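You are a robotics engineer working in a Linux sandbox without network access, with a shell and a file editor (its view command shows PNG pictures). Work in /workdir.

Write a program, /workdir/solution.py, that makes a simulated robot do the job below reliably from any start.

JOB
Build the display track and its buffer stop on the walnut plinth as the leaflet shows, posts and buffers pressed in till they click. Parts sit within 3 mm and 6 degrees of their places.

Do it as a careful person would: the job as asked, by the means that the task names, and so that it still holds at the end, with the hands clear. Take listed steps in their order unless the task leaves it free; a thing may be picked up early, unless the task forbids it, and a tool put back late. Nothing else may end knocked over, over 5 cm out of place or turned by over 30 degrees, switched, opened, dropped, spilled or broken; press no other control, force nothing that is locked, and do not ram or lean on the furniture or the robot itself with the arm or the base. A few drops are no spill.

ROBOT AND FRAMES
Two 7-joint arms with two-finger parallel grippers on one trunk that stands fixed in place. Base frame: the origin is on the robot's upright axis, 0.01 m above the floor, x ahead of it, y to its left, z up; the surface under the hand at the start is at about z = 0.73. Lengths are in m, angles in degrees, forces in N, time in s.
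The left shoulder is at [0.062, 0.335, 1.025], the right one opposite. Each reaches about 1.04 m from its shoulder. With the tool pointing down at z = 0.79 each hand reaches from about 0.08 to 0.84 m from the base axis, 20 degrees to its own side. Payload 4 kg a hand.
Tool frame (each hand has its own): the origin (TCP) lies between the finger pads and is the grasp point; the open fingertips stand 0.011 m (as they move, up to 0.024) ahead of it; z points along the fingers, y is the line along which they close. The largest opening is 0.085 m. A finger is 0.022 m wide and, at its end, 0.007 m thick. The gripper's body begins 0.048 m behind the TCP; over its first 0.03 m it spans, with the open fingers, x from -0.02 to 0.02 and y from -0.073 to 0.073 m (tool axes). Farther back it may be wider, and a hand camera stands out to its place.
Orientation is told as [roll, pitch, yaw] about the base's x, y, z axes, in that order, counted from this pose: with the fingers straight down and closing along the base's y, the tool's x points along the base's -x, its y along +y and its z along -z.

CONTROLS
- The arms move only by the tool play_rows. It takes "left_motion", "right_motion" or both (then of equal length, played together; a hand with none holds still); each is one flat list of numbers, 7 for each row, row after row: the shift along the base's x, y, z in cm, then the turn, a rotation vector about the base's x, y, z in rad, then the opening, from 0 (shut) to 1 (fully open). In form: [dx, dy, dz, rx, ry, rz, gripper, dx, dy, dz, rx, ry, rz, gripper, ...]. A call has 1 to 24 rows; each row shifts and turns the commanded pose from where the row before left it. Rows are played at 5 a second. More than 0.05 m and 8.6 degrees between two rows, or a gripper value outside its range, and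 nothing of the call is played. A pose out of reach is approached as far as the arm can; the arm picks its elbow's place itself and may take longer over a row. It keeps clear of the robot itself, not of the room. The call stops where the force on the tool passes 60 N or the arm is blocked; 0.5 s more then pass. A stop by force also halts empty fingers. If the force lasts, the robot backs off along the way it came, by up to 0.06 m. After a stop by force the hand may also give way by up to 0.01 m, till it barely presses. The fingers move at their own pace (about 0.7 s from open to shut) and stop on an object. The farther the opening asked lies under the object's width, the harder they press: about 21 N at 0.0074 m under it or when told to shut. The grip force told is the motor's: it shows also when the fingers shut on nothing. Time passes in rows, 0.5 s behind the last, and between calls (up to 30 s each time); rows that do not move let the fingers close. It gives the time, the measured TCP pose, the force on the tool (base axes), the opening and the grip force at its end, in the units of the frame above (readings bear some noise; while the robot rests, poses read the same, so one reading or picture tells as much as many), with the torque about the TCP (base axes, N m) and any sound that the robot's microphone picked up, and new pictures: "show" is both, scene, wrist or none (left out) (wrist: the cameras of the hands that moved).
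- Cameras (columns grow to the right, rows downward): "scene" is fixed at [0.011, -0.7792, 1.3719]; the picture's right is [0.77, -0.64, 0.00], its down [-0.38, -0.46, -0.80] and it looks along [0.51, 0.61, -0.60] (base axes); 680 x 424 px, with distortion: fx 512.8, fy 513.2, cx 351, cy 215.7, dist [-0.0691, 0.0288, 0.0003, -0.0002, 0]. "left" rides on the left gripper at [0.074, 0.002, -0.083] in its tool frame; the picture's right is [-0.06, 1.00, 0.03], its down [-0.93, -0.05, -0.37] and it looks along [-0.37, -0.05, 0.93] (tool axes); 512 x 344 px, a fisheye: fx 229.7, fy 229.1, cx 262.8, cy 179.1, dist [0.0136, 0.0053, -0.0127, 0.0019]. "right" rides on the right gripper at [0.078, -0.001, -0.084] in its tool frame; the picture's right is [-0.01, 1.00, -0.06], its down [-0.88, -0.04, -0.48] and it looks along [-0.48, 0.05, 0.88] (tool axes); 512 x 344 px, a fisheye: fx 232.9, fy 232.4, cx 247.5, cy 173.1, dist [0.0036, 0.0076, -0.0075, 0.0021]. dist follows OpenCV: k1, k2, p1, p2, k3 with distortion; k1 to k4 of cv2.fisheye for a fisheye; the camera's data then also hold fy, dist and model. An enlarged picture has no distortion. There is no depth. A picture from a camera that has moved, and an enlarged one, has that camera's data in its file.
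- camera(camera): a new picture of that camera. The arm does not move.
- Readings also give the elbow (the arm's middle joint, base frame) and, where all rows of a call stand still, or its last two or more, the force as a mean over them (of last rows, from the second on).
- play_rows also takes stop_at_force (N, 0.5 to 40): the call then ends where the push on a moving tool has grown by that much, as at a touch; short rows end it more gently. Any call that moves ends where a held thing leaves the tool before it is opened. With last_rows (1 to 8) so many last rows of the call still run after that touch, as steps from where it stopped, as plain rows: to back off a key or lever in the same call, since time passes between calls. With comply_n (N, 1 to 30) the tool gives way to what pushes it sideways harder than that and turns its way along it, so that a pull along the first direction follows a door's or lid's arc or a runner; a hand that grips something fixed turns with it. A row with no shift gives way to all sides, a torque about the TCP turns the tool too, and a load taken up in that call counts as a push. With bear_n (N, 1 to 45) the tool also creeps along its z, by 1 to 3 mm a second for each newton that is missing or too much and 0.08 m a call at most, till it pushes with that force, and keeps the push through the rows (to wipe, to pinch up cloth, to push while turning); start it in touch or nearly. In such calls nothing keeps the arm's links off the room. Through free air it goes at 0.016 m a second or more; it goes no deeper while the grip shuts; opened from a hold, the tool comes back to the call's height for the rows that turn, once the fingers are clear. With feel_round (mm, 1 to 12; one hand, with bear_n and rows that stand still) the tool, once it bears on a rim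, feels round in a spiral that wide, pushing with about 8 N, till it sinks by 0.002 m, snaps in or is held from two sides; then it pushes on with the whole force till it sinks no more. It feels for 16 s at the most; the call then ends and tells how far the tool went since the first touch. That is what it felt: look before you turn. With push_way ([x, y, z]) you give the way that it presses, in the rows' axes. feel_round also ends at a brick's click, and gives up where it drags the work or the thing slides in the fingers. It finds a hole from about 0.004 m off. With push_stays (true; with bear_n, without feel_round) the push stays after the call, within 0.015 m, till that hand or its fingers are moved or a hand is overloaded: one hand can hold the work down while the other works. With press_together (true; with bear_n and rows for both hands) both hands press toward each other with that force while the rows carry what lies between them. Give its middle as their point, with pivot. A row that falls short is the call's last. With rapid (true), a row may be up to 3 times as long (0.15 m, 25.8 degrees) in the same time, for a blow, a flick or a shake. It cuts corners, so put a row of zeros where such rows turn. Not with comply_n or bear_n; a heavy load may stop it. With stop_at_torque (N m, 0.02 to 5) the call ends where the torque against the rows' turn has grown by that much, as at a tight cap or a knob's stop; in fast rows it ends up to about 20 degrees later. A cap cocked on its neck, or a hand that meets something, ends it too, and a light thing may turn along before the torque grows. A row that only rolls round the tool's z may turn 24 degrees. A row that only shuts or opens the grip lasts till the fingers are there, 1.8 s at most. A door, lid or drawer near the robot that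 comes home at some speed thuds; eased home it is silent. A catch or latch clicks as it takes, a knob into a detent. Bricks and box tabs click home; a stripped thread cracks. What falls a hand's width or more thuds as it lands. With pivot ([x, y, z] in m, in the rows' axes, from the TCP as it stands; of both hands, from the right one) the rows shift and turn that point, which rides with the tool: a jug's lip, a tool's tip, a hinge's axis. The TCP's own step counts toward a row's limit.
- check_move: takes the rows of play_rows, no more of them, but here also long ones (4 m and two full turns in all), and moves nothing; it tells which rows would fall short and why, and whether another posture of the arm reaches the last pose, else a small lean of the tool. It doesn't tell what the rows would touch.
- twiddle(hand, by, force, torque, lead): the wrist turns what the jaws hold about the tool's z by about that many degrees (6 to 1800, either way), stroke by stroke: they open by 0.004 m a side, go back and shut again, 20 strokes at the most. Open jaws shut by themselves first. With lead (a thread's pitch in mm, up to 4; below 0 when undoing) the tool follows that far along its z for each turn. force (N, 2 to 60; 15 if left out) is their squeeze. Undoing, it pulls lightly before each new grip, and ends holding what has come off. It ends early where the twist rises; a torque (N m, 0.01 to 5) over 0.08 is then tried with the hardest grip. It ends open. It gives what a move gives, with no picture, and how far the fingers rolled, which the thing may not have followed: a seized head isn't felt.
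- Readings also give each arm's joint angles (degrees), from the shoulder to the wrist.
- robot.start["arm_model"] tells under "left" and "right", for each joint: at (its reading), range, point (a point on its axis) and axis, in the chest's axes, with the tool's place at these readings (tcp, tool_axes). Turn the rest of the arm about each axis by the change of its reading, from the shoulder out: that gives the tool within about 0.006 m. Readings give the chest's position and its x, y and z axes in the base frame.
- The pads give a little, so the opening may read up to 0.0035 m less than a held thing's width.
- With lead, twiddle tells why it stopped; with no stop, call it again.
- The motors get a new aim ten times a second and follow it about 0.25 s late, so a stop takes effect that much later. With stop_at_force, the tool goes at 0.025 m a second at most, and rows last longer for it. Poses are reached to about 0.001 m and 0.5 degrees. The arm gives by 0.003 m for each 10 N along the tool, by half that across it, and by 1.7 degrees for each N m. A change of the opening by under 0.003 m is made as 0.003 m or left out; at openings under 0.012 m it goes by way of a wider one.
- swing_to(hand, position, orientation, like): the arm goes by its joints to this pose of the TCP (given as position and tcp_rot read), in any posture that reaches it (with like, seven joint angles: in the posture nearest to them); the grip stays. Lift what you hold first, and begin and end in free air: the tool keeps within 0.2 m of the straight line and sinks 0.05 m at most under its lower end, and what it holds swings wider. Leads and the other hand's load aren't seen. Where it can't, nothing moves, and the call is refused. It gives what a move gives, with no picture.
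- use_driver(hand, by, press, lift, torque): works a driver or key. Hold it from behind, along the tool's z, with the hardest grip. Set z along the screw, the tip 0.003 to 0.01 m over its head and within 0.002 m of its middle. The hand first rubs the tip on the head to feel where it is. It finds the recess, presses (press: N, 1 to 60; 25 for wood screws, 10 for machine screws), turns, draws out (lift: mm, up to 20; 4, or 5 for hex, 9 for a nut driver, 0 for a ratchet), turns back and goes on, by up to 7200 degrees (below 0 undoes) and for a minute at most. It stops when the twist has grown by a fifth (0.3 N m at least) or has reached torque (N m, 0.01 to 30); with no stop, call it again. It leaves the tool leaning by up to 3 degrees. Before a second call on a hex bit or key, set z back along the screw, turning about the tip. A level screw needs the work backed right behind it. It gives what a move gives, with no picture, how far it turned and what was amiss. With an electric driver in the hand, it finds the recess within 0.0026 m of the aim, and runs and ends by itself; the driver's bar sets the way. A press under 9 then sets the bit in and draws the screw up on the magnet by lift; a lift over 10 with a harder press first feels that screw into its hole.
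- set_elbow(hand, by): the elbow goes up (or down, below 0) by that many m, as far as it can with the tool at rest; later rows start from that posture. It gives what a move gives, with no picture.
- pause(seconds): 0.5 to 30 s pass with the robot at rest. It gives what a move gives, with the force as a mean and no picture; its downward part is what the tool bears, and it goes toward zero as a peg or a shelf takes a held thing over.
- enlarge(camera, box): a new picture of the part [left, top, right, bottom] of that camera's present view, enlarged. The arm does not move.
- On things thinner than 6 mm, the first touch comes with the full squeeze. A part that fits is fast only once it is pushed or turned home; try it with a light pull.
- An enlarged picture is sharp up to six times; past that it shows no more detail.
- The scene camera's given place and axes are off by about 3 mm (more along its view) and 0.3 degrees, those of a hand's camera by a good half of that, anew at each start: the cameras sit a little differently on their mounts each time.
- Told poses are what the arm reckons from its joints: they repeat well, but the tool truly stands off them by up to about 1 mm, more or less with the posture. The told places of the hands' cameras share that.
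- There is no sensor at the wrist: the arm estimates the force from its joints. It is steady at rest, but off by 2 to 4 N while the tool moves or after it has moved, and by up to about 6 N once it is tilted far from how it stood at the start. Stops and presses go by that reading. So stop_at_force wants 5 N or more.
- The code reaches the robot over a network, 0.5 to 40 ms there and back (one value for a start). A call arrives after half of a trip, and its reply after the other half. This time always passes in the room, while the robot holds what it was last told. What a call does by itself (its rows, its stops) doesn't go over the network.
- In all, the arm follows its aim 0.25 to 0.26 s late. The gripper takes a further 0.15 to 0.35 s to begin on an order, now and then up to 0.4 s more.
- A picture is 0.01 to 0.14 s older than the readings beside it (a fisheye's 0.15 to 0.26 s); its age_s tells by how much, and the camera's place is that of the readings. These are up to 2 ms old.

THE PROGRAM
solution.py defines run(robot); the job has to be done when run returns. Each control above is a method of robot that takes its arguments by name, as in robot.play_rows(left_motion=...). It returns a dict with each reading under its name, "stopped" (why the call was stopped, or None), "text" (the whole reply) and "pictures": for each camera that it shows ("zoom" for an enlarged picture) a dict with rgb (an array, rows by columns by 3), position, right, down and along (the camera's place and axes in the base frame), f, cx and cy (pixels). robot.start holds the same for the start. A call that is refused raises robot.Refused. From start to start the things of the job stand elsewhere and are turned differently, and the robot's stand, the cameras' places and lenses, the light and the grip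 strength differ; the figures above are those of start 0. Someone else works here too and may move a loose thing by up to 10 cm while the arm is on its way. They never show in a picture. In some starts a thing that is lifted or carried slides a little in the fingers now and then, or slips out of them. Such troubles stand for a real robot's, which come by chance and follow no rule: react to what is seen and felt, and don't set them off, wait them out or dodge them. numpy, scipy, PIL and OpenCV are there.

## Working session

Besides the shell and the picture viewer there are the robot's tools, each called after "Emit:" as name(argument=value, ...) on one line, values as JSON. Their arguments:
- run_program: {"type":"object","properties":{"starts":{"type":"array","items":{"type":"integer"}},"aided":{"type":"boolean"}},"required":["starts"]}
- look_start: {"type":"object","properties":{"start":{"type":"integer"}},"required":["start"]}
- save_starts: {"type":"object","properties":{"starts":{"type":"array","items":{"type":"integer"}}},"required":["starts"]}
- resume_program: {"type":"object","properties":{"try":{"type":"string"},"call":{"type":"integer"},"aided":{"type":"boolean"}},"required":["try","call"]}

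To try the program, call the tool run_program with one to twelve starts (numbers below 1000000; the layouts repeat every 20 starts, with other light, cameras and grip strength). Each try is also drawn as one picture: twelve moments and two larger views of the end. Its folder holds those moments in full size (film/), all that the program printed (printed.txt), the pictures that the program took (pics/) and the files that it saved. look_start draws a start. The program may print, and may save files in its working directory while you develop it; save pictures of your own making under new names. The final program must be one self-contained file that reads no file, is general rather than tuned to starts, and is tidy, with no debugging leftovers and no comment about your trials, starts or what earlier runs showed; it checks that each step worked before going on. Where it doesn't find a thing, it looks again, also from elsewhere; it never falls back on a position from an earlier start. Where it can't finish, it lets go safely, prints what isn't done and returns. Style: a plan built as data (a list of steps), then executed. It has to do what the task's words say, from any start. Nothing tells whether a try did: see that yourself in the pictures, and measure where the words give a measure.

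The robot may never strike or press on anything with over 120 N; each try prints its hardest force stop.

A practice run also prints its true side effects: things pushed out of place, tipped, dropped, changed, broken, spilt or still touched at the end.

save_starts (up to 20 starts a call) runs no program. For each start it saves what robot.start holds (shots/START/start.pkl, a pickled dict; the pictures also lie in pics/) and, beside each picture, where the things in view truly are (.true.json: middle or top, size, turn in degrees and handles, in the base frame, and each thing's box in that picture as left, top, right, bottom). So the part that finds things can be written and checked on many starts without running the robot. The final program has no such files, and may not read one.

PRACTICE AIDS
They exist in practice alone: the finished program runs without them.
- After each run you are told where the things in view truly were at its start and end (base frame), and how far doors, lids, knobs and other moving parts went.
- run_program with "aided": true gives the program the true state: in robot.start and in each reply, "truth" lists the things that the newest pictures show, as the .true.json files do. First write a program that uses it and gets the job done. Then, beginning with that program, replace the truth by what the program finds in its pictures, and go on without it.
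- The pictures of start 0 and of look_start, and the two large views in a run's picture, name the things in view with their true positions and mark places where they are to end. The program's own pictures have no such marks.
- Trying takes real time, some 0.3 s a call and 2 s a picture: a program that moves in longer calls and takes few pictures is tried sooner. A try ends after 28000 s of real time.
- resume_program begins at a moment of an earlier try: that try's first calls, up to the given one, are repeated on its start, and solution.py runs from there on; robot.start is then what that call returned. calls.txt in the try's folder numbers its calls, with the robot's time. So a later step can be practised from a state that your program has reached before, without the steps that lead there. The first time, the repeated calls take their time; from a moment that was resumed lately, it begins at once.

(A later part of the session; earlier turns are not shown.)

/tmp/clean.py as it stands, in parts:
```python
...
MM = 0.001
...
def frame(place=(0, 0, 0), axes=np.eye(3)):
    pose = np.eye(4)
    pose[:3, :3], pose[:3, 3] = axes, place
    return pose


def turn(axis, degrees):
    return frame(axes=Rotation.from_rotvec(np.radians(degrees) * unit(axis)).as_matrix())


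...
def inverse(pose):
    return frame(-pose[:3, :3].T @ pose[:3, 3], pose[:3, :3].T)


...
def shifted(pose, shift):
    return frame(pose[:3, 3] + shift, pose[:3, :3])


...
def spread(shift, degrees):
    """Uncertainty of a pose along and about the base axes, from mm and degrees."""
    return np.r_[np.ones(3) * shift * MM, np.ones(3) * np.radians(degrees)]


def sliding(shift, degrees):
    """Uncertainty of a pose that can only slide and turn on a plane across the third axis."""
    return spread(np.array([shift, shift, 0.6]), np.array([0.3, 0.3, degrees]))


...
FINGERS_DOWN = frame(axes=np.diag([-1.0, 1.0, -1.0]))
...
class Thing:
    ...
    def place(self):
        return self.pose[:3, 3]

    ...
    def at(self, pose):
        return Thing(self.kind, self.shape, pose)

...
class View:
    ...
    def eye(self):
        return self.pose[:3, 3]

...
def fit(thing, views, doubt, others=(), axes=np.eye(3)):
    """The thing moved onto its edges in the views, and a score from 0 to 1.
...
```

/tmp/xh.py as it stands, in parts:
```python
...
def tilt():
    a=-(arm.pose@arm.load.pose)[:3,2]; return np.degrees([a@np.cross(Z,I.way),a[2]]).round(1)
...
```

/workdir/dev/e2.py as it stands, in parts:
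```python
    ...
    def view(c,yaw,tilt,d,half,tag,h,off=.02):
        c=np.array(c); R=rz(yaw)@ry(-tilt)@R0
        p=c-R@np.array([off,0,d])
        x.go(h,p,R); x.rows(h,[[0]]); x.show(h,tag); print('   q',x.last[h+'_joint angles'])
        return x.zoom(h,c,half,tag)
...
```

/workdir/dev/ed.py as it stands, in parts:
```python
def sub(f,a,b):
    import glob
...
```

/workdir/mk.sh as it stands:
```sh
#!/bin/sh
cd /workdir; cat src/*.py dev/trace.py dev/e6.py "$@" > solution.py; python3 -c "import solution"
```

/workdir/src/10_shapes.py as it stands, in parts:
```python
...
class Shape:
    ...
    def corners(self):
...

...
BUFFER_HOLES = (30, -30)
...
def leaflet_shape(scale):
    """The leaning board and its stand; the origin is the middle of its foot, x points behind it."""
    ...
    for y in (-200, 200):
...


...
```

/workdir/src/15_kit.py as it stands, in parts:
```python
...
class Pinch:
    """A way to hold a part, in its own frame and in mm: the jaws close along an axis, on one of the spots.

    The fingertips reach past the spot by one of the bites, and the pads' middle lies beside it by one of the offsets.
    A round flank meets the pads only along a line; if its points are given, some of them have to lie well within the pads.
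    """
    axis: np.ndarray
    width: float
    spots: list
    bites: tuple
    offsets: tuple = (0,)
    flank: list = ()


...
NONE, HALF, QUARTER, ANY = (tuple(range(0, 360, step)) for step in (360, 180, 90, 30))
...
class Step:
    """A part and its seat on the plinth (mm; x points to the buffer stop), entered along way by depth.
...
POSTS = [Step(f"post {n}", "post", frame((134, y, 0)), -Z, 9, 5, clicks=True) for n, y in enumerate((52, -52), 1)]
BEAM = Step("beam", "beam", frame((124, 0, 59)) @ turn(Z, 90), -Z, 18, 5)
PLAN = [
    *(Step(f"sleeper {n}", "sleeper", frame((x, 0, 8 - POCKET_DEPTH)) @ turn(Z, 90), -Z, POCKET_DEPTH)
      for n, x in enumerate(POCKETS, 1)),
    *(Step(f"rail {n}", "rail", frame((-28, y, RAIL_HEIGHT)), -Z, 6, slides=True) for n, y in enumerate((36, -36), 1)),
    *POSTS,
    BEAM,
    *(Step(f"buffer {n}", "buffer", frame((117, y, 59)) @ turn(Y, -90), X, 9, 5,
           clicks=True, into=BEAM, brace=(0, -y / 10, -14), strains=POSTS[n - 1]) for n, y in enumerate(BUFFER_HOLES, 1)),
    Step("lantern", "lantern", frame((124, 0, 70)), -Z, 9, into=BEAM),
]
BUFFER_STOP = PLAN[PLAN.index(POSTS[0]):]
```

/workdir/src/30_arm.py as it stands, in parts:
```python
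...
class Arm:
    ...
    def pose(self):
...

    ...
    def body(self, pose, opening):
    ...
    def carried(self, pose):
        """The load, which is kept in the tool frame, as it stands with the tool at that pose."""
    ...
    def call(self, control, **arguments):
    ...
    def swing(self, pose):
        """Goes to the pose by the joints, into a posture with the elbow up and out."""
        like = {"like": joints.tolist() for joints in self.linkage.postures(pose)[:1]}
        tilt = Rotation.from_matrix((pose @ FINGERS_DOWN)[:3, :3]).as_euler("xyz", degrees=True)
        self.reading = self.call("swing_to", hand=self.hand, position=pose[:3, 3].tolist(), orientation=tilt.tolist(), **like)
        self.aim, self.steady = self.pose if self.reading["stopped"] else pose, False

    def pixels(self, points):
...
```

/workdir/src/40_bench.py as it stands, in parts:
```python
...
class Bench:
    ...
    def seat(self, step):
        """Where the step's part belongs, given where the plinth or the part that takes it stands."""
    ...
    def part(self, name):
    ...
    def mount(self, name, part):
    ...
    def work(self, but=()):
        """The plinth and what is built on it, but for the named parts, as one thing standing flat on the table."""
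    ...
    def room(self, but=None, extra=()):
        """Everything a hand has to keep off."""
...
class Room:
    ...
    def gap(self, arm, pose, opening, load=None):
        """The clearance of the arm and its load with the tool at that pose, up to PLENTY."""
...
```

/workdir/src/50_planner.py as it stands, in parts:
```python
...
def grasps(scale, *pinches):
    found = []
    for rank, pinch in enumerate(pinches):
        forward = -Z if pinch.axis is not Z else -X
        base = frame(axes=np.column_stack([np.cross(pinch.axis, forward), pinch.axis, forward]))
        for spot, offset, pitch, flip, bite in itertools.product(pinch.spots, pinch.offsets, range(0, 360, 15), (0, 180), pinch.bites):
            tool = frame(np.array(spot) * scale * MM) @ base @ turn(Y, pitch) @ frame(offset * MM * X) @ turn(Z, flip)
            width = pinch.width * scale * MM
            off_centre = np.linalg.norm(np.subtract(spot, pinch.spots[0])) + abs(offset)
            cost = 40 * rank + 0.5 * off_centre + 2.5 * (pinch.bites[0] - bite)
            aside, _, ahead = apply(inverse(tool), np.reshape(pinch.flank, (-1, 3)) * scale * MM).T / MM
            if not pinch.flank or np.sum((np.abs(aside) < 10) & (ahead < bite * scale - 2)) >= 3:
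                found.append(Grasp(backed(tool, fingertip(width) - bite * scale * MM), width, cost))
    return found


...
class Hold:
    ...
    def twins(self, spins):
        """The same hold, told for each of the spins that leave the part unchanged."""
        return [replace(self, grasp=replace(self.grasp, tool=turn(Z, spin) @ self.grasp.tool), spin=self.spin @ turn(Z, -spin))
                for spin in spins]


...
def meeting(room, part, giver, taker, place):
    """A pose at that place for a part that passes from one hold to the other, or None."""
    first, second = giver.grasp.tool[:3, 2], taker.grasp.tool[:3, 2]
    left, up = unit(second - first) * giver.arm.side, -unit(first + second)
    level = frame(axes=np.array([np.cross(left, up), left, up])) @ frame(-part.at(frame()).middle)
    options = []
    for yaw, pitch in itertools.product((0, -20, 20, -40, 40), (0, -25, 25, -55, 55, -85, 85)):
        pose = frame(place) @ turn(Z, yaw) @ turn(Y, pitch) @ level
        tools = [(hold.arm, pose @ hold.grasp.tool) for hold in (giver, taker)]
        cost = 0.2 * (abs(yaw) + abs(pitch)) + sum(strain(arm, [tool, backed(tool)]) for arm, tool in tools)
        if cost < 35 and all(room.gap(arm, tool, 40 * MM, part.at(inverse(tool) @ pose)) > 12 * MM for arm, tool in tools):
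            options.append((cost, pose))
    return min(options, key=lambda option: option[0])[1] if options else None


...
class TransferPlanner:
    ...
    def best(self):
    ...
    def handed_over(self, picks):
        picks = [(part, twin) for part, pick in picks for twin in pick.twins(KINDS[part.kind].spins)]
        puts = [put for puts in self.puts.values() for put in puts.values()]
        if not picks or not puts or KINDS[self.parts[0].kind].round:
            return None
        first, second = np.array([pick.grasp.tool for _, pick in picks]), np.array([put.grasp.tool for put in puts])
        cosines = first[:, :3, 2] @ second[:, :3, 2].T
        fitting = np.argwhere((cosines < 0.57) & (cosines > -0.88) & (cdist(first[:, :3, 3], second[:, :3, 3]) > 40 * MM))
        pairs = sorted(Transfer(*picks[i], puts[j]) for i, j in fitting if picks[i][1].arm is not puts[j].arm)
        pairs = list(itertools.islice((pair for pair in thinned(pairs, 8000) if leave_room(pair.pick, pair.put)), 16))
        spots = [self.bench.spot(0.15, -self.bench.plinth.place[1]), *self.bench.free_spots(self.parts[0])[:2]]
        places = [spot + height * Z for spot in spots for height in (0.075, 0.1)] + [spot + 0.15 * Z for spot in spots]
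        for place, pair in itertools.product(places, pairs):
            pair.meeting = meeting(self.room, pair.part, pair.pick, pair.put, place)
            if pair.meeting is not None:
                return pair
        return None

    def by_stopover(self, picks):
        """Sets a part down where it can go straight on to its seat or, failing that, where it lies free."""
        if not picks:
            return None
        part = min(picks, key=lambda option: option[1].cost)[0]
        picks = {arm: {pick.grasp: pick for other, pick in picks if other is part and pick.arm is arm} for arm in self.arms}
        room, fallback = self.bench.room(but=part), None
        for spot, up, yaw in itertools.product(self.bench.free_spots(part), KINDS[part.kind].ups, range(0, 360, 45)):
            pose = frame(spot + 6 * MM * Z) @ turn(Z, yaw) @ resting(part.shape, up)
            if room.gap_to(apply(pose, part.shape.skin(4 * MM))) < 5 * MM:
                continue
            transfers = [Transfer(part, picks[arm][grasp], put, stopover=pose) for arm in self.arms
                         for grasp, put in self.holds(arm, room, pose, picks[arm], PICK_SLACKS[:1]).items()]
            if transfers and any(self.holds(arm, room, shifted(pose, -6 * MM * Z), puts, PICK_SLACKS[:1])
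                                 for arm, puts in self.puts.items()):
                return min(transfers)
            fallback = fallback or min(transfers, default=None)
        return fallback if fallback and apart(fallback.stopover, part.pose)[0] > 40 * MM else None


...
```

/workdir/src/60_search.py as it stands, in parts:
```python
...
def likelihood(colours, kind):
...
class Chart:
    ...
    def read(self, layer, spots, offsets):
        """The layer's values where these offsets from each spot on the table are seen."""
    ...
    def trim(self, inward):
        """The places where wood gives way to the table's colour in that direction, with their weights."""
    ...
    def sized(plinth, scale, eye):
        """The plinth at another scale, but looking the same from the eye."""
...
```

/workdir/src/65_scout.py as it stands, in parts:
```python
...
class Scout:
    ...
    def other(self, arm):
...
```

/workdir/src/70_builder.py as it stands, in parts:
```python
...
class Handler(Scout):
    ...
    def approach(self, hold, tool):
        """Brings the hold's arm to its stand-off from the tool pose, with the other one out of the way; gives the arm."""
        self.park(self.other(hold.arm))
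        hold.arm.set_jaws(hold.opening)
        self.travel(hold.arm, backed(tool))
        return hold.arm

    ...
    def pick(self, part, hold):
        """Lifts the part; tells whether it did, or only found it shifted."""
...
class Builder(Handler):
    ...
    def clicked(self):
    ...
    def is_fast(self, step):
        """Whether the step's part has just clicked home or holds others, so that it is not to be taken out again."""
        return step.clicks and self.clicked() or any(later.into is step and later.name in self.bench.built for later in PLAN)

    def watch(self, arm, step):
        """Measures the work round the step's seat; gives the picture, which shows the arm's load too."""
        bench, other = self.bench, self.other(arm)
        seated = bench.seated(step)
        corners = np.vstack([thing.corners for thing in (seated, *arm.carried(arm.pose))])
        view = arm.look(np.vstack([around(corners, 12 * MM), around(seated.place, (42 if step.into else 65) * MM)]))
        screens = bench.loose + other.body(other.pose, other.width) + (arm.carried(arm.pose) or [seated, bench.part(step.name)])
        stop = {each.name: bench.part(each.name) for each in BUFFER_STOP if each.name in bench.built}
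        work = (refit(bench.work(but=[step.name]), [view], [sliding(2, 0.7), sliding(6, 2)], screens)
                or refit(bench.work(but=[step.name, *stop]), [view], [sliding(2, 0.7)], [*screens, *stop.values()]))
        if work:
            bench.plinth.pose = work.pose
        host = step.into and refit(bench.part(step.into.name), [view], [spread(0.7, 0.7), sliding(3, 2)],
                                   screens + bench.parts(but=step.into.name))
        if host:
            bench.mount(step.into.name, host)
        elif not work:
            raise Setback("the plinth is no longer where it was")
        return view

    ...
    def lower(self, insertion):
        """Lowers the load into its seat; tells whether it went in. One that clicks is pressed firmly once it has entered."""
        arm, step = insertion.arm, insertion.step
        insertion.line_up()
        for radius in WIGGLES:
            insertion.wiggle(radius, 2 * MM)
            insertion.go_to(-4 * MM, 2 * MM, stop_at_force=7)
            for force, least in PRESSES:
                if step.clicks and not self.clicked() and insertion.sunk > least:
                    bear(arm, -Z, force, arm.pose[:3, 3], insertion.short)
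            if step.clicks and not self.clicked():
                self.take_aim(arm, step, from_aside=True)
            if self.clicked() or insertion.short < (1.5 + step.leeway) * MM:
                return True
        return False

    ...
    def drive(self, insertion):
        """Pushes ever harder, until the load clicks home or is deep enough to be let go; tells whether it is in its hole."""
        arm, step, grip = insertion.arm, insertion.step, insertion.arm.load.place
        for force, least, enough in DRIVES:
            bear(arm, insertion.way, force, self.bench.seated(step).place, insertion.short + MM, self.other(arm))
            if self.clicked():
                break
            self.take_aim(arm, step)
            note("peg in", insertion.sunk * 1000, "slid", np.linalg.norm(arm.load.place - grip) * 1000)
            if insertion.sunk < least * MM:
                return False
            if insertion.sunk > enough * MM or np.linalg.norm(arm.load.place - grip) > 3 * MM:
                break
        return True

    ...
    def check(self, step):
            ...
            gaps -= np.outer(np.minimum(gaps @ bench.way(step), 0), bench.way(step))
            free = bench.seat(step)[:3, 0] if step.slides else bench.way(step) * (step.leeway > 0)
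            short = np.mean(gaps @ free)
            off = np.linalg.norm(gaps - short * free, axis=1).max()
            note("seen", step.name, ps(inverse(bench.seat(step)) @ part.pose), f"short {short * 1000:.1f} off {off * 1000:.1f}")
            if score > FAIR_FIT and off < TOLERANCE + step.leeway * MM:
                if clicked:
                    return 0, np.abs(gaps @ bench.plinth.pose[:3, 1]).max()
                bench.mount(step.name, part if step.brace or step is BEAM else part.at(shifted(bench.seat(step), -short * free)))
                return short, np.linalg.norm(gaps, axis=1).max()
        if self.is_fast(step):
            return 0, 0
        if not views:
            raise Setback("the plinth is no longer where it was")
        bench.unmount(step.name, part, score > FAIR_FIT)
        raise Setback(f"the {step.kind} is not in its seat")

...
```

```bash
cd /workdir && cat src/00_head.py | head -50; cat src/40_bench.py src/65_scout.py
```

```text
"""Builds the display track and its buffer stop on the walnut plinth.

The hand cameras find every part by fitting its edges to enlarged pictures.
PLAN lists the leaflet's steps; each one is fetched, fitted and then checked.
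"""
import itertools
from collections import Counter
from contextlib import contextmanager, suppress
from copy import copy
from dataclasses import dataclass, field, replace
from functools import lru_cache, partial

import cv2
import numpy as np
from scipy.linalg import eigvalsh
from scipy.spatial import ConvexHull
from scipy.spatial.distance import cdist
from scipy.spatial.transform import Rotation
from scipy.stats import qmc

MM = 0.001
HANDS = ("left", "right")
X, Y, Z = np.eye(3)


class Setback(Exception):
    """One attempt at a step did not work; the step may be tried again. It uses up that many of the step's tries."""

    def __init__(self, complaint, tries=1):
        super().__init__(complaint)
        self.tries = tries


# --------------------------------------------------------------------------
# Poses: 4 x 4 matrices, lengths in metres, angles in degrees
# --------------------------------------------------------------------------

def frame(place=(0, 0, 0), axes=np.eye(3)):
    pose = np.eye(4)
    pose[:3, :3], pose[:3, 3] = axes, place
    return pose


def turn(axis, degrees):
    return frame(axes=Rotation.from_rotvec(np.radians(degrees) * unit(axis)).as_matrix())


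def unit(vector):
    return vector / (np.linalg.norm(vector, axis=-1, keepdims=True) + 1e-12)

# --------------------------------------------------------------------------
# The bench: what is known to stand where
# --------------------------------------------------------------------------

SLAB = Shape().block((0, 2000), (-1500, 1500), (-1000, 0))

# In the table's frame: the wall behind it, and the space over its far end, which belongs to another kit.
WALL = Shape().block((510, 2500), (-1000, 2000), (0, 1000))
OTHER_KIT = Shape().block((0, 490), (1070, 2000), (0, 110)).block((280, 490), (1070, 2000), (0, 450))


class Bench:
    """The plinth with what is built on it, the loose parts, and everything that must be left alone."""

    def __init__(self, plinth, scale):
        self.plinth, self.scale = plinth, scale
        self.height = plinth.place[2] - 20 * MM * scale
        self.upright = plinth.pose[:3, 2]
        self.shapes = {name: kind.shape(scale) for name, kind in KINDS.items()}
        self.table = None
        self.fixtures = {}
        self.loose = []
        self.built = {}
        self.last_seen = {}

    def sized(self, drawn):
        return frame(drawn[:3, 3] * self.scale * MM, drawn[:3, :3])

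    def add(self, thing):
        """Notes a thing, unless something else is known to be in its place. A sleeper may have dropped into a pocket."""
        under = self.plinth.at(shifted(self.plinth.pose, -POCKET_DEPTH * MM * Z * (thing.kind == "sleeper")))
        others = [under, *self.things(but=self.plinth)]
        for points, depth in ((thing.shape.core(), 0), (thing.shape.skin(4 * MM), 1.5 * MM)):
            gaps = np.min([other.distance(apply(thing.pose, points)) for other in others], axis=0)
            if np.mean(gaps < -depth) > 0.15:
                return
        if KINDS[thing.kind].pinches:
            self.loose.append(thing)
        else:
            self.fixtures[thing.kind] = thing

    def lose(self, part):
        """Notes that a part is no longer where it was thought to be, but probably near there."""
        self.loose = [other for other in self.loose if other is not part]
        self.last_seen[part.kind] = np.r_[part.middle[:2], self.height]

    def missing(self):
        """How many things of each kind are not accounted for."""
        return Counter([step.kind for step in PLAN] + STANDS) - Counter(t.kind for t in self.things())

    def slots(self, kind):
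        """Things of that kind as they would stand in their stand."""
        stand, poses = SLOTS.get(kind, (None, []))
        return [Thing(kind, self.shapes[kind], self.fixtures[stand].pose @ self.sized(pose))
                for pose in poses if stand in self.fixtures]

    def seat(self, step):
        """Where the step's part belongs, given where the plinth or the part that takes it stands."""
        seat = self.plinth.pose @ self.sized(step.seat)
        if step.into:
            seat = self.part(step.into.name).pose @ inverse(self.seat(step.into)) @ seat
        return seat

    def way(self, step):
        return self.seat(step)[:3, :3] @ step.seat[:3, :3].T @ step.way

    def seated(self, step, short=0.0):
        """The step's part as it stands in its seat, or that far short of it."""
        return Thing(step.kind, self.shapes[step.kind], shifted(self.seat(step), -short * self.way(step)))

    def back(self, step):
        """The point behind the step's seat where its push is taken."""
        return apply(self.seat(step), np.array(step.brace) * MM * self.scale)

    def on_post(self, post, spot):
        """Where a spot of a post's frame is; once the beam lies on the post, the beam tells."""
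        pose = self.seat(replace(post, into=BEAM)) if BEAM.name in self.built else self.part(post.name).pose
        return apply(pose, spot * self.scale)

    def stoop(self, post):
        """How far a post's top leans towards the track."""
        return POST_TOP[0] * self.scale - apply(inverse(self.seat(post)), self.on_post(post, POST_TOP))[0]

    def part(self, name):
        return self.built[name].at(self.plinth.pose @ self.built[name].pose)

    def parts(self, but=None):
        return [self.part(name) for name in self.built if name != but]

    def mount(self, name, part):
        self.built[name] = part.at(inverse(self.plinth.pose) @ part.pose)

    def unmount(self, name, part, seen=True):
        del self.built[name]
        self.lose(part)
        if seen:
            self.loose.append(part)

    def work(self, but=()):
        """The plinth and what is built on it, but for the named parts, as one thing standing flat on the table."""
        up = self.plinth.pose[:3, 2]
        pose = turned(self.plinth.pose, np.cross(up, self.upright), angle(up, self.upright))
        pose[2, 3] = self.height + 20 * MM * self.scale
        parts = [part for name, part in self.built.items() if name not in but]
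        return Thing("work", Group([self.plinth.at(frame()), *parts]), pose)

    def things(self, but=None):
        things = [self.plinth, *self.parts(), *self.fixtures.values(), *self.loose]
        return [thing for thing in things if thing is not but]

    def spot(self, depth, aside):
        """The place on the table that far from its front and that far to the left of the plinth's middle."""
        middle = apply(inverse(self.table.pose), self.plinth.place)[1]
        return apply(self.table.pose, np.array([depth, middle + aside, 0]))

    def free_spots(self, part):
        """A few places with room for the part, well away from the table's edges; the best first."""
        spots = np.array([self.spot(x, y) for x in np.arange(0.08, 0.36, 0.02) for y in np.arange(-0.36, 0.35, 0.02)])
        gaps = [thing.distance(spots + 5 * MM * Z) for thing in self.things(but=part)]
        gaps = np.min(gaps + [-self.table.distance(spots - 0.1 * Z)], axis=0) - KINDS[part.kind].length * MM / 2
        merits = np.minimum(gaps, 45 * MM) - 0.15 * np.linalg.norm(spots[:, :2] - (0.45, 0), axis=1)
        chosen = []
        for spot in spots[np.argsort(-merits)]:
            if all(np.linalg.norm(spot - other) > 0.12 for other in chosen):
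                chosen.append(spot)
        return chosen[:4]

    def out_of_bounds(self):
        return [Thing("bounds", shape, self.table.pose) for shape in (WALL, OTHER_KIT)]

    def room(self, but=None, extra=()):
        """Everything a hand has to keep off."""
        return Room([Thing("table", SLAB, frame(self.height * Z)), *self.out_of_bounds(), *self.things(but), *extra])


class Room:
    """Things to keep clear of."""
    PLENTY = 20 * MM

    def __init__(self, things):
        self.things = things
        self.low = np.array([thing.corners.min(axis=0) for thing in things])
        self.high = np.array([thing.corners.max(axis=0) for thing in things])

    def gap_to(self, points, most=PLENTY, least=0):
        """The points' clearance; it is exact only between least and most."""
        near = np.all((points.min(axis=0) < self.high + most) & (points.max(axis=0) > self.low - most), axis=1)
        for k in np.flatnonzero(near):
            close = points[points[:, 2] < self.high[k, 2] + most]
            close = close[np.all((close > self.low[k] - most) & (close < self.high[k] + most), axis=1)]
            if len(close):
                most = min(most, self.things[k].distance(close).min())
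            if most < least:
                break
        return most

    def gap(self, arm, pose, opening, load=None):
        """The clearance of the arm and its load with the tool at that pose, up to PLENTY."""
        fingers, wrist = arm.body(pose, opening)
        gap = self.gap_to(apply(pose, fingers.shape.skin(4 * MM)))
        if gap > 0:
            gap = min(gap, self.gap_to(apply(pose, wrist.shape.skin(10 * MM)), 24 * MM) - 4 * MM)
        if gap > 0:
            forearm = np.linspace(arm.linkage.wrist(pose), arm.linkage.shoulder, 15)
            gap = min(gap, self.gap_to(forearm, 70 * MM) - 50 * MM)
        if gap > 0 and load:
            gap = self.gap_to(apply(pose @ load.pose, load.shape.skin(4 * MM)), gap)
        return gap


# --------------------------------------------------------------------------
# Moving about and finding things
# --------------------------------------------------------------------------

ROUGH_TABLE = Thing("table", Shape().block((300, 760), (-400, 400), (-200, 0)), frame((0, 0, 0.735)))
OVERVIEWS = [(0.38, 0.22, 15), (0.42, 0.16, 25), (0.34, 0.3, 5)]
CALIBRATION_POSES = [(0, 0.09, 0.08, 0, -20, 20), (-0.02, 0.07, 0.09, -25, 0, 100),
                     (-0.02, 0.09, 0.09, 15, 0, 100), (-0.04, 0.07, 0.11, 0, -10, 170)]
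SEARCH_SPOTS = [(0.12, 0), (0.14, -0.31), (0.36, -0.31), (0.14, 0.33), (0.36, 0.33), (0.28, 0), (0.25, 0.55)]
POOR_FIT, FAIR_FIT, GOOD_FIT, SURE_FIT, CLEAR_FIT = 0.33, 0.37, 0.45, 0.54, 0.62
SIGHT_LINES = np.array([(0.03, 0, 0.33), (-0.1, 0.1, 0.27), (-0.1, -0.1, 0.27), (0.1, 0.05, 0.25), (-0.16, 0, 0.22)])


def refit(thing, views, doubts, others=(), axes=np.eye(3)):
    """The thing, expected about there, fitted with ever wider doubts until it sits well on its edges; or None."""
    best, bar = None, FAIR_FIT
    for doubt in doubts:
        seen, score = fit(thing, views, doubt, others, axes)
        if score > bar:
            best, bar = seen, score
        if bar > CLEAR_FIT:
            break
        bar += 0.05
    return best


class Scout:
    """Moves both arms through free air, and keeps the bench up to date with what their cameras find."""

    def __init__(self, robot):
        self.arms = [Arm(robot, hand) for hand in HANDS]
        self.bench = None

    def other(self, arm):
        return self.arms[arm is self.arms[0]]

    def room_for(self, arm):
        other = self.other(arm)
        return self.bench.room(extra=other.body(other.pose, other.width) + other.carried(other.pose))

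    def follow_route(self, arm, goal):
        arm.aim = arm.pose if apart(arm.pose, arm.aim)[1] > 1.2 else frame(arm.pose[:3, 3], arm.aim[:3, :3])
        poses = next(filter(arm.can_follow, itertools.islice(routes(arm, self.room_for(arm), goal), 12)), None)
        return poses is not None and arm.move(*poses) and np.all(np.less(apart(arm.pose, goal), (5 * MM, 2.5)))

    def travel(self, arm, goal):
        """Brings the tool to the goal; where no route does, the arm takes a new posture high up first."""
        if self.follow_route(arm, goal):
            return
        note("NO ROUTE", arm.hand, ps(arm.pose), ps(goal))
        high = frame((0.4, 0.3 * arm.side, self.bench.height + 0.26))
        waits = [frame(high[:3, 3], arm.aim[:3, :3]), *(high @ turn(Z, yaw * arm.side) @ FINGERS_DOWN for yaw in (0, 150))]
        if any(self.follow_route(arm, wait) for wait in waits):
            for wait in reversed(waits):
                with suppress(Setback):
                    arm.swing(wait)
                if self.follow_route(arm, goal):
                    return
        arm.snags.append(goal)
        raise Setback(f"the {arm.hand} hand has no free way")

    def berth(self, arm):
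        return frame((0.32, 0.5 * arm.side, self.bench.height + 0.24)) @ turn(Z, 90 * arm.side) @ FINGERS_DOWN

    def park(self, arm):
        """Takes the arm to its own side; the other one goes first if it is in the way."""
        if apart(arm.pose, self.berth(arm))[0] > 20 * MM and not self.follow_route(arm, self.berth(arm)):
            self.follow_route(self.other(arm), self.berth(self.other(arm)))
            self.travel(arm, self.berth(arm))

    def go_look(self, target, offset):
        arm, tool = plan_vantage(self.arms, self.bench.room(), target, offset)
        self.park(self.other(arm))
        self.travel(arm, tool)
        arm.set_jaws(FULL_OPENING)
        return arm

    def look_from_aside(self, holder):
        """A picture of what one hand holds, taken by the other from across the pads."""
        arm, part = self.other(holder), holder.carried(holder.pose)[0]
        across = holder.pose[:3, 1] * np.sign(holder.pose[:3, 1] @ (-1, arm.side, 0))
        _, tool = plan_vantage([arm], self.room_for(arm), part.middle, 0.23 * across + (0, 0.08 * arm.side, 0.15))
        if apart(arm.pose, tool)[0] > 40 * MM:
            self.travel(arm, tool)
            arm.set_jaws(FULL_OPENING)
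        view = arm.look(around(part.corners, 45 * MM))
        view.riders += holder.body(holder.pose, holder.width)
        work = self.bench.work()
        seen, score = fit(work, [view], spread(1.5, 0.3), [part])
        if score > FAIR_FIT:
            view.told = work.pose @ inverse(seen.pose) @ view.told
        return view

    def lay_out(self, plinth, scale, views):
        bench = Bench(plinth, scale)
        rough = ROUGH_TABLE.at(frame(bench.height * Z))
        bench.table = find_table([Chart(view, rough, [plinth]) for view in views], plinth)
        bench.fixtures["leaflet"] = find_leaflet(views, bench.table, [plinth])
        self.bench = bench

    def get_bearings(self, x, y, lean):
        """Finds the plinth, the table and the leaflet, and sets both cameras true on the plinth."""
        for arm in self.arms:
            arm.swing(frame((x, y * arm.side, 1.06)) @ turn(Y, -lean) @ FINGERS_DOWN)
        views, close_ups = [arm.look() for arm in self.arms], []
        self.lay_out(*find_plinth(views, ROUGH_TABLE), views)
        centre = facing(self.bench.plinth)
        for arm in self.arms:
            self.park(self.other(arm))
            half = apply(centre, np.array([(x, y * arm.side, 0) for x in (-0.08, 0.08) for y in (-0.05, 0.18)]))
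            for x, y, z, roll, pitch, yaw in CALIBRATION_POSES:
                wish = (centre @ frame((x, y * arm.side, z)) @ turn(X, roll * arm.side) @ turn(Y, pitch)
                        @ turn(Z, yaw * arm.side) @ FINGERS_DOWN)
                with suppress(Setback):
                    self.travel(arm, within_reach(arm, self.bench.room(), wish, half.mean(axis=0)))
                    close_ups.append(arm.look(half))
        self.lay_out(*calibrate(self.bench.plinth, self.bench.scale, close_ups), views)
        return views

    def scan(self, target, offset, thorough):
        """Looks at a place and notes the missing things that are there.

        A thorough scan also tries things lying on top of others, and takes a second look at doubtful ones.
        """
        bench = self.bench
        arm = self.go_look(target, offset)
        view = arm.look()
        if thorough:
            self.check_stands(arm, view)
        chart, doubtful = Chart(view, bench.table, bench.things()), []
        for kind in KINDS:
            likely = []
            for guess, slotted in self.guesses(kind, chart):
                if bench.missing()[kind] and self.in_sight(guess, view):
                    close_up = arm.look(around(guess.corners, 15 * MM))
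                    thing, score = (in_slot(guess, close_up, bench) if slotted
                                    else identify(guess, [close_up], bench, thorough))
                    judge(self, guess, slotted, view, close_up, thing, score)
                    on_table = thing.corners[:, 2].min() < bench.height + 2 * MM
                    if score > GOOD_FIT and slotted or score > CLEAR_FIT and on_table:
                        bench.add(thing)
                    elif score > SURE_FIT and on_table:
                        likely.append((thing, score))
                    elif score > POOR_FIT and thorough:
                        doubtful.append((thing, score, close_up))
            for thing, _ in best_few(likely):
                if bench.missing()[kind]:
                    bench.add(thing)
        for guess, _, close_up in best_few(doubtful):
            if bench.missing()[guess.kind]:
                self.confirm(guess, close_up)
        return view

    def check_stands(self, arm, view):
        """Measures the stands in that view anew, as they are easily nudged."""
        for stand in self.bench.fixtures.values():
            if stand.kind in STANDS and view.frames(stand.corners).all():
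                close_up = arm.look(around(stand.corners, 25 * MM))
                seen = refit(stand, [close_up], [sliding(2, 1), sliding(10, 5)], self.bench.things(but=stand))
                stand.pose = (seen or stand).pose

    def guesses(self, kind, chart):
        """Where missing things of a kind may be: in their stand, or where the chart suggests."""
        bench = self.bench
        yield from ((slot, True) for slot in bench.slots(kind))
        if bench.missing()[kind]:
            found = chart.candidates(kind, bench.shapes[kind], bench.missing()[kind] + 2, bench.things())
            yield from ((guess, False) for guess, merit in found if merit > 0.08)

    def in_sight(self, guess, view):
        alike = [thing for thing in self.bench.things() if thing.kind in (guess.kind, "leaflet")]
        return (view.frames(guess.corners).all() and angle(view.eye - guess.middle, Z) < 50
                and view.shows(apply(guess.pose, guess.shape.core()), alike).mean() > 0.6
                and Room(self.bench.out_of_bounds()).gap_to(guess.corners) > 0)

    def confirm(self, guess, first):
        """Takes a second look at a doubtful thing from another side, and notes it if it is there."""
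        lines = SIGHT_LINES[1:] @ self.bench.table.pose[:3, :3].T
        line = min(lines, key=lambda line: abs(angle(line, first.eye - guess.middle) - 35))
        arm = self.go_look(guess.middle, 0.85 * line)
        views = [first, arm.look(around(guess.corners, 15 * MM))]
        thing, score = identify(guess, views, self.bench, True)
        judge(self, guess, 2, first, views[1], thing, score)
        if score > GOOD_FIT:
            self.bench.add(thing)

    def search(self, done, spots=None, lines=SIGHT_LINES, thorough=True):
        """Looks at the spots, or else all over the work place, from one side after another until done."""
        spots = spots or [self.bench.spot(*spot) for spot in SEARCH_SPOTS]
        views = []
        for line, spot in itertools.product(lines, spots):
            if not done():
                with suppress(Setback):
                    views.append(self.scan(spot, self.bench.table.pose[:3, :3] @ line, thorough))
        return views

    def survey(self):
        """Finds the plinth and what lies round it."""
        for overview in OVERVIEWS:
            with suppress(Setback):
                views = self.get_bearings(*overview)
                views += self.search(lambda: not self.bench.missing(), lines=SIGHT_LINES[:2], thorough=False)
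                self.bench.fixtures["leaflet"] = find_leaflet(views, self.bench.table, [self.bench.plinth])
                return
        raise Setback("the plinth was not found")

    def find_parts(self, kind):
        """The loose parts of a kind. A lost one is sought where it was last seen; everywhere, if no other is left."""
        bench = self.bench

        def parts():
            return [part for part in bench.loose if part.kind == kind]

        if bench.missing()[kind] and kind in bench.last_seen:
            self.search(lambda: not bench.missing()[kind], [bench.last_seen[kind]], SIGHT_LINES[:3])
        if not parts():
            self.search(parts, lines=SIGHT_LINES[:1])
        if not parts():
            bench.loose, bench.fixtures = [], {"leaflet": bench.fixtures["leaflet"]}
            self.search(lambda: not bench.missing())
        if not parts():
            raise Setback(f"no {kind} was found", tries=3)
        return parts()

    def find_work(self):
        """Finds the plinth again, with all that is built on it."""
        bench = self.bench
        for line in SIGHT_LINES[:3]:
            arm, work = self.go_look(bench.plinth.place, line), bench.work()
            options = [fit(work, [arm.look(around(work.corners, 20 * MM))], sliding(6, 2), bench.loose)]
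            if options[0][1] < SURE_FIT:
                chart = Chart(arm.look(), bench.table, [*bench.fixtures.values(), *bench.loose])
                for guess, _ in chart.candidates("plinth", bench.plinth.shape, 3):
                    view = arm.look(around(guess.corners, 30 * MM))
                    options += [fit(work.at(guess.pose @ turn(Z, spin)), [view], sliding(10, 3), bench.loose) for spin in HALF]
            work, score = best_fit(options)
            if score > GOOD_FIT:
                bench.plinth.pose = work.pose
                return
        raise Setback("the plinth was not found")
```

```bash
cd /workdir && sed -n 93,100p src/10_shapes.py; echo ...; sed -n 131,136p src/20_vision.py; echo ...; sed -n 168,175p src/20_vision.py; echo ...; sed -n 232,240p src/20_vision.py; echo ...; sed -n 18,23p src/60_search.py; echo ...; sed -n 74,79p src/60_search.py; echo ...; sed -n 136,141p src/60_search.py; echo ...; sed -n 163,169p src/60_search.py; echo ...;  sed -n 191,197p src/60_search.py; cat dev/ed.py
```

```text
    def hides(self, points, eye, swell):
        """Which points the solid, swollen by that much, hides from the eye."""
        hidden = np.zeros(len(points), bool)
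        ends, corners = np.vstack([points, eye]), self.corners
        if np.any(ends.min(axis=0) > corners.max(axis=0) + swell) or np.any(ends.max(axis=0) < corners.min(axis=0) - swell):
            return hidden
        for planes in self.planes:
            here = points @ planes[:, :3].T + planes[:, 3] - swell
...
        """For probes moved that far along their normals: each one's best edge and how well it is met."""
        misses = (self.offsets - np.float32(moved)[..., None]) / np.float32(np.maximum(blur, self.grain))[:, None]
        weights = self.strengths * np.exp(-0.5 * np.minimum(misses ** 2, 60))
        best = weights.argmax(axis=-1)
        return self.offsets[np.arange(len(self.offsets)), best], np.take_along_axis(weights, best[..., None], -1)[..., 0]

...
def shares(points, tangents, normals, eye, width):
    """Edges that fall together in the picture share one vote."""
    near, far = np.nonzero(cdist(unit(points - eye), unit(points - eye)) < 0.02)
    gaps = points[far] - points[near]
    beside = (np.abs(np.sum(gaps * normals[near], axis=1)) < width) & (np.abs(np.sum(normals[far] * normals[near], axis=1)) > 0.95)
    same = beside & (np.linalg.norm(np.cross(gaps, tangents[near]), axis=1) < 0.6 * MM)
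    return np.bincount(near, same) / np.bincount(near, beside)

...
        if spans[1:]:
            return best_fit(refine(thing, moved + step, spans[1:]) for thing, step in zip(things, steps))
        met = probes.match(rates @ steps[0], 0.3 * MM)[1] * probes.shares
        share = met.sum() / probes.shares.sum()
        rates = rates / np.repeat((1, radius), 3)
        weakest = eigvalsh(rates.T * met @ rates + 0.5 * share * np.eye(6), rates.T * probes.shares @ rates + 0.5 * np.eye(6))[0]
        things[0].dbg = share, weakest
        return things[0], (share + weakest) / 2 - 0.004 * np.sum(((moved + steps[0]) / doubt) ** 2)

...
    keep = thinned(np.flatnonzero(~shape.hides(rim, above, -0.05 * MM) & (np.abs(tangents[:, 2]) < 0.5)), 70)
    x, y, top = apply(pose, shape.corners).max(axis=0)
    sides = [(a, b) for a in (-1, 1) for b in (-0.8, -0.3, 0, 0.3, 0.8)]
    moat = [((x + 7 * MM) * a, (y + 7 * MM) * b, z) for a, b in sides + [side[::-1] for side in sides] for z in (0, top)]
    return apply(pose, shape.core()), np.array(moat), apply(pose, rim[keep]), tangents[keep]

...

    def chance(self, kind, known):
        """How surely each cell's colour is that of a thing of that kind, other than the known ones."""
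        total = 0.5 + self.likelihood(kind) + self.likelihood("table") + self.likelihood("trim") * (self.outside > -14 * MM)
        for other in TINTS.keys() & {thing.kind for thing in known}:
            total += 3 * self.likelihood(other) * self.covered_by([thing for thing in known if thing.kind == other])
...
    """The table, placed by the wooden trim along its front and along its right end."""
    ahead = facing(plinth)
    ahead[2, 3] = charts[0].height
    trims = [[np.concatenate(column) for column in zip(*(chart.trim(ahead[:3, k]) for chart in charts))] for k in (0, 1)]
    options = []
    for yaw in np.arange(-14, 14, 0.25):
...
                   for found in chart.candidates("plinth", plinth_shape(scale), 1, reach=0.6)]
        seen, _ = best_fit(fit(guess.at(turned(guess.pose, Z, spin)), [view], spread(6, np.array([0.3, 0.3, 1.5])))
                           for guess, _ in best_few(guesses) for spin in HALF)
        if seen:
            options += [fit(sized(seen, scale, view.eye), views, spread(2.5, 0.4)) for scale in np.arange(0.9, 1.11, 0.01)]
    plinth, score = best_fit(options)
    note("plinth", score)
...

def find_leaflet(views, table, known):
    """The leaflet, which stands along the back of the table, behind the first of the known things."""
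    def fitted(scale, pose, doubt):
        return fit(Thing("leaflet", leaflet_shape(scale), pose), views, doubt * (1, 1, 0.1, 0.1, 0.1, 1), known, pose[:3, :3])

    foot = TABLE.corners[:, 0].max() - leaflet_shape(1).corners[:, 0].max()
def sub(f,a,b):
    import glob
    f,=glob.glob(f'/workdir/src/{f}*'); s=open(f).read(); assert s.count(a)==1,(f,s.count(a),a); open(f,'w').write(s.replace(a,b))
def between(f,a,b,new):
    import glob
    f,=glob.glob(f'/workdir/src/{f}*'); s=open(f).read(); assert s.count(a)==1,(f,s.count(a),a); i=s.index(a); j=s.index(b,i+1) if b else len(s); open(f,'w').write(s[:i]+new+s[j:])
```

```bash
cd /workdir && python3 - <<'E'
exec(open('dev/ed.py').read())
sub('10','''        ends, corners = np.vstack([points, eye]), self.corners
        if np.any(ends.min(axis=0) > corners.max(axis=0) + swell) or np.any(ends.max(axis=0) < corners.min(axis=0) - swell):
''','''        ends, low, high = np.vstack([points, eye]), self.corners.min(axis=0), self.corners.max(axis=0)
        if np.any(ends.min(axis=0) > high + swell) or np.any(ends.max(axis=0) < low - swell):
''')
sub('15','''A round flank meets the pads only along a line; if its points are given, some of them have to lie well within the pads.''',
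'''A round flank meets the pads only along a line; if its points are given, some have to lie well within the pads.''')
sub('15','''    *(Step(f"buffer {n}", "buffer", frame((117, y, 59)) @ turn(Y, -90), X, 9, 5,
           clicks=True, into=BEAM, brace=(0, -y / 10, -14), strains=POSTS[n - 1]) for n, y in enumerate(BUFFER_HOLES, 1)),
''','''    *(Step(f"buffer {n}", "buffer", frame((117, y, 59)) @ turn(Y, -90), X, 9, 5,
           clicks=True, into=BEAM, brace=(0, -y / 10, -14), strains=POSTS[n - 1])
      for n, y in enumerate(BUFFER_HOLES, 1)),
''')
sub('20','''        best = weights.argmax(axis=-1)
        return self.offsets[np.arange(len(self.offsets)), best], np.take_along_axis(weights, best[..., None], -1)[..., 0]
''','''        best = weights.argmax(axis=-1)
        met = np.take_along_axis(weights, best[..., None], -1)[..., 0]
        return self.offsets[np.arange(len(self.offsets)), best], met
''')
sub('20','''    beside = (np.abs(np.sum(gaps * normals[near], axis=1)) < width) & (np.abs(np.sum(normals[far] * normals[near], axis=1)) > 0.95)
''','''    parallel = np.abs(np.sum(normals[far] * normals[near], axis=1)) > 0.95
    beside = parallel & (np.abs(np.sum(gaps * normals[near], axis=1)) < width)
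''')
sub('20','''        weakest = eigvalsh(rates.T * met @ rates + 0.5 * share * np.eye(6), rates.T * probes.shares @ rates + 0.5 * np.eye(6))[0]
''','''        weakest = eigvalsh(rates.T * met @ rates + 0.5 * share * np.eye(6),
                           rates.T * probes.shares @ rates + 0.5 * np.eye(6))[0]
''')
sub('30','''        self.reading = self.call("swing_to", hand=self.hand, position=pose[:3, 3].tolist(), orientation=tilt.tolist(), **like)
''','''        self.reading = self.call("swing_to", hand=self.hand, position=pose[:3, 3].tolist(),
                                 orientation=tilt.tolist(), **like)
''')
sub('40','''Notes a thing, unless something else is known to be in its place. A sleeper may have dropped into a pocket.''',
'''Notes a thing, unless something else is known to be in its place. A sleeper may lie in a pocket.''')
sub('50','''        for spot, offset, pitch, flip, bite in itertools.product(pinch.spots, pinch.offsets, range(0, 360, 15), (0, 180), pinch.bites):
''','''        choices = pinch.spots, pinch.offsets, range(0, 360, 15), (0, 180), pinch.bites
        for spot, offset, pitch, flip, bite in itertools.product(*choices):
''')
sub('50','''        return [replace(self, grasp=replace(self.grasp, tool=turn(Z, spin) @ self.grasp.tool), spin=self.spin @ turn(Z, -spin))
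                for spin in spins]
''','''        return [replace(self, grasp=replace(self.grasp, tool=turn(Z, spin) @ self.grasp.tool),
                        spin=self.spin @ turn(Z, -spin)) for spin in spins]
''')
sub('50','''        if cost < 35 and all(room.gap(arm, tool, 40 * MM, part.at(inverse(tool) @ pose)) > 12 * MM for arm, tool in tools):
''','''        gaps = (room.gap(arm, tool, 40 * MM, part.at(inverse(tool) @ pose)) for arm, tool in tools)
        if cost < 35 and all(gap > 12 * MM for gap in gaps):
''')
sub('50','''        cosines = first[:, :3, 2] @ second[:, :3, 2].T
        fitting = np.argwhere((cosines < 0.57) & (cosines > -0.88) & (cdist(first[:, :3, 3], second[:, :3, 3]) > 40 * MM))
''','''        cosines, distances = first[:, :3, 2] @ second[:, :3, 2].T, cdist(first[:, :3, 3], second[:, :3, 3])
        fitting = np.argwhere((cosines < 0.57) & (cosines > -0.88) & (distances > 40 * MM))
''')
sub('50','''        picks = {arm: {pick.grasp: pick for other, pick in picks if other is part and pick.arm is arm} for arm in self.arms}
''','''        picks = {arm: {pick.grasp: pick for other, pick in picks if other is part and pick.arm is arm}
                 for arm in self.arms}
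''')
sub('60','''    moat = [((x + 7 * MM) * a, (y + 7 * MM) * b, z) for a, b in sides + [side[::-1] for side in sides] for z in (0, top)]
''','''    sides += [side[::-1] for side in sides]
    moat = [((x + 7 * MM) * a, (y + 7 * MM) * b, z) for a, b in sides for z in (0, top)]
''')
sub('60','''        total = 0.5 + self.likelihood(kind) + self.likelihood("table") + self.likelihood("trim") * (self.outside > -14 * MM)
''','''        total = 0.5 + self.likelihood(kind) + self.likelihood("table")
        total += self.likelihood("trim") * (self.outside > -14 * MM)
''')
sub('60','''    trims = [[np.concatenate(column) for column in zip(*(chart.trim(ahead[:3, k]) for chart in charts))] for k in (0, 1)]
''','''    trims = [[np.concatenate(column) for column in zip(*(chart.trim(ahead[:3, k]) for chart in charts))]
             for k in (0, 1)]
''')
sub('60','''            options += [fit(sized(seen, scale, view.eye), views, spread(2.5, 0.4)) for scale in np.arange(0.9, 1.11, 0.01)]
''','''            options += [fit(sized(seen, scale, view.eye), views, spread(2.5, 0.4))
                        for scale in np.arange(0.9, 1.11, 0.01)]
''')
sub('60','''        return fit(Thing("leaflet", leaflet_shape(scale), pose), views, doubt * (1, 1, 0.1, 0.1, 0.1, 1), known, pose[:3, :3])
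''','''        leaflet = Thing("leaflet", leaflet_shape(scale), pose)
        return fit(leaflet, views, doubt * (1, 1, 0.1, 0.1, 0.1, 1), known, pose[:3, :3])
''')
sub('65','''        waits = [frame(high[:3, 3], arm.aim[:3, :3]), *(high @ turn(Z, yaw * arm.side) @ FINGERS_DOWN for yaw in (0, 150))]
''','''        waits = [frame(high[:3, 3], arm.aim[:3, :3])]
        waits += [high @ turn(Z, yaw * arm.side) @ FINGERS_DOWN for yaw in (0, 150)]
''')
sub('65','''                    options += [fit(work.at(guess.pose @ turn(Z, spin)), [view], sliding(10, 3), bench.loose) for spin in HALF]
''','''                    options += [fit(work.at(guess.pose @ turn(Z, spin)), [view], sliding(10, 3), bench.loose)
                                for spin in HALF]
''')
sub('70','''Brings the hold's arm to its stand-off from the tool pose, with the other one out of the way; gives the arm.''',
'''Brings the hold's arm to its stand-off from the tool pose, the other one out of the way; gives the arm.''')
sub('70','''        return step.clicks and self.clicked() or any(later.into is step and later.name in self.bench.built for later in PLAN)
''','''        holds_others = any(later.into is step and later.name in self.bench.built for later in PLAN)
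        return holds_others or step.clicks and self.clicked()
''')
sub('70','''        screens = bench.loose + other.body(other.pose, other.width) + (arm.carried(arm.pose) or [seated, bench.part(step.name)])
''','''        screens = bench.loose + other.body(other.pose, other.width)
        screens += arm.carried(arm.pose) or [seated, bench.part(step.name)]
''')
sub('70','''"""Lowers the load into its seat; tells whether it went in. One that clicks is pressed firmly once it has entered."""''',
'''"""Lowers the load into its seat, pressing firmly if it has to click; tells whether it went in."""''')
sub('70','''"""Pushes ever harder, until the load clicks home or is deep enough to be let go; tells whether it is in its hole."""''',
'''"""Pushes ever harder, until the load clicks or is deep enough to be let go; tells whether it is in its hole."""''')
sub('70','''                bench.mount(step.name, part if step.brace or step is BEAM else part.at(shifted(bench.seat(step), -short * free)))
''','''                square = part.at(shifted(bench.seat(step), -short * free))
                bench.mount(step.name, part if step.brace or step is BEAM else square)
''')
E
awk 'length>120 && !/note\(/ {print FILENAME":"FNR": "length": "$0}' src/*.py; ./mk.sh; grep -n "likelihood" -A6 src/60_search.py | head -30
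```

```text
31:def likelihood(colours, kind):
32-    mean, scatter = np.float32(TINTS[kind])
33-    return np.exp(-0.5 * (((colours - mean) / scatter) ** 2).sum(axis=2)) / np.prod(scatter)
34-
35-
36-class Chart:
37-    """A view laid flat on the table: the colour and the edge in each of its cells."""
--
51:        self.likelihood = lru_cache(maxsize=None)(partial(likelihood, tints(shades)))
52-        slope = cv2.Scharr(shades, -1, 1, 0) / 32 + 1j * cv2.Scharr(shades, -1, 0, 1) / 32
53-        edges = (slope ** 2).sum(axis=2) * self.open
54-        edges /= np.abs(edges) + 0.07 ** 2
55-        self.edges = cv2.GaussianBlur(edges.real, (0, 0), 1) + 1j * cv2.GaussianBlur(edges.imag, (0, 0), 1)
56-
57-    def zoom(self, heights):
--
78:        total = 0.5 + self.likelihood(kind) + self.likelihood("table")
79:        total += self.likelihood("trim") * (self.outside > -14 * MM)
80-        for other in TINTS.keys() & {thing.kind for thing in known}:
81:            total += 3 * self.likelihood(other) * self.covered_by([thing for thing in known if thing.kind == other])
82:        return np.pad((self.open * self.likelihood(kind) / total)[1:-1, 1:-1], 1)
83-
84-    def candidates(self, kind, shape, count, known=(), reach=0.3):
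85-        """The likeliest things of that kind lying flat on the table, each with its merit."""
86-        chance, found = self.chance(kind, known), []
87-        places = self.grid[::2, ::2][self.outside[::2, ::2] < 15 * MM]
88-        places = places[np.linalg.norm((places - self.eye)[:, :2], axis=1) < reach]
--
117:        trim, table = self.likelihood("trim"), self.likelihood("table")
118:        trim, table = (self.open * likelihood / (trim + table + 1) for likelihood in (trim, table))
```

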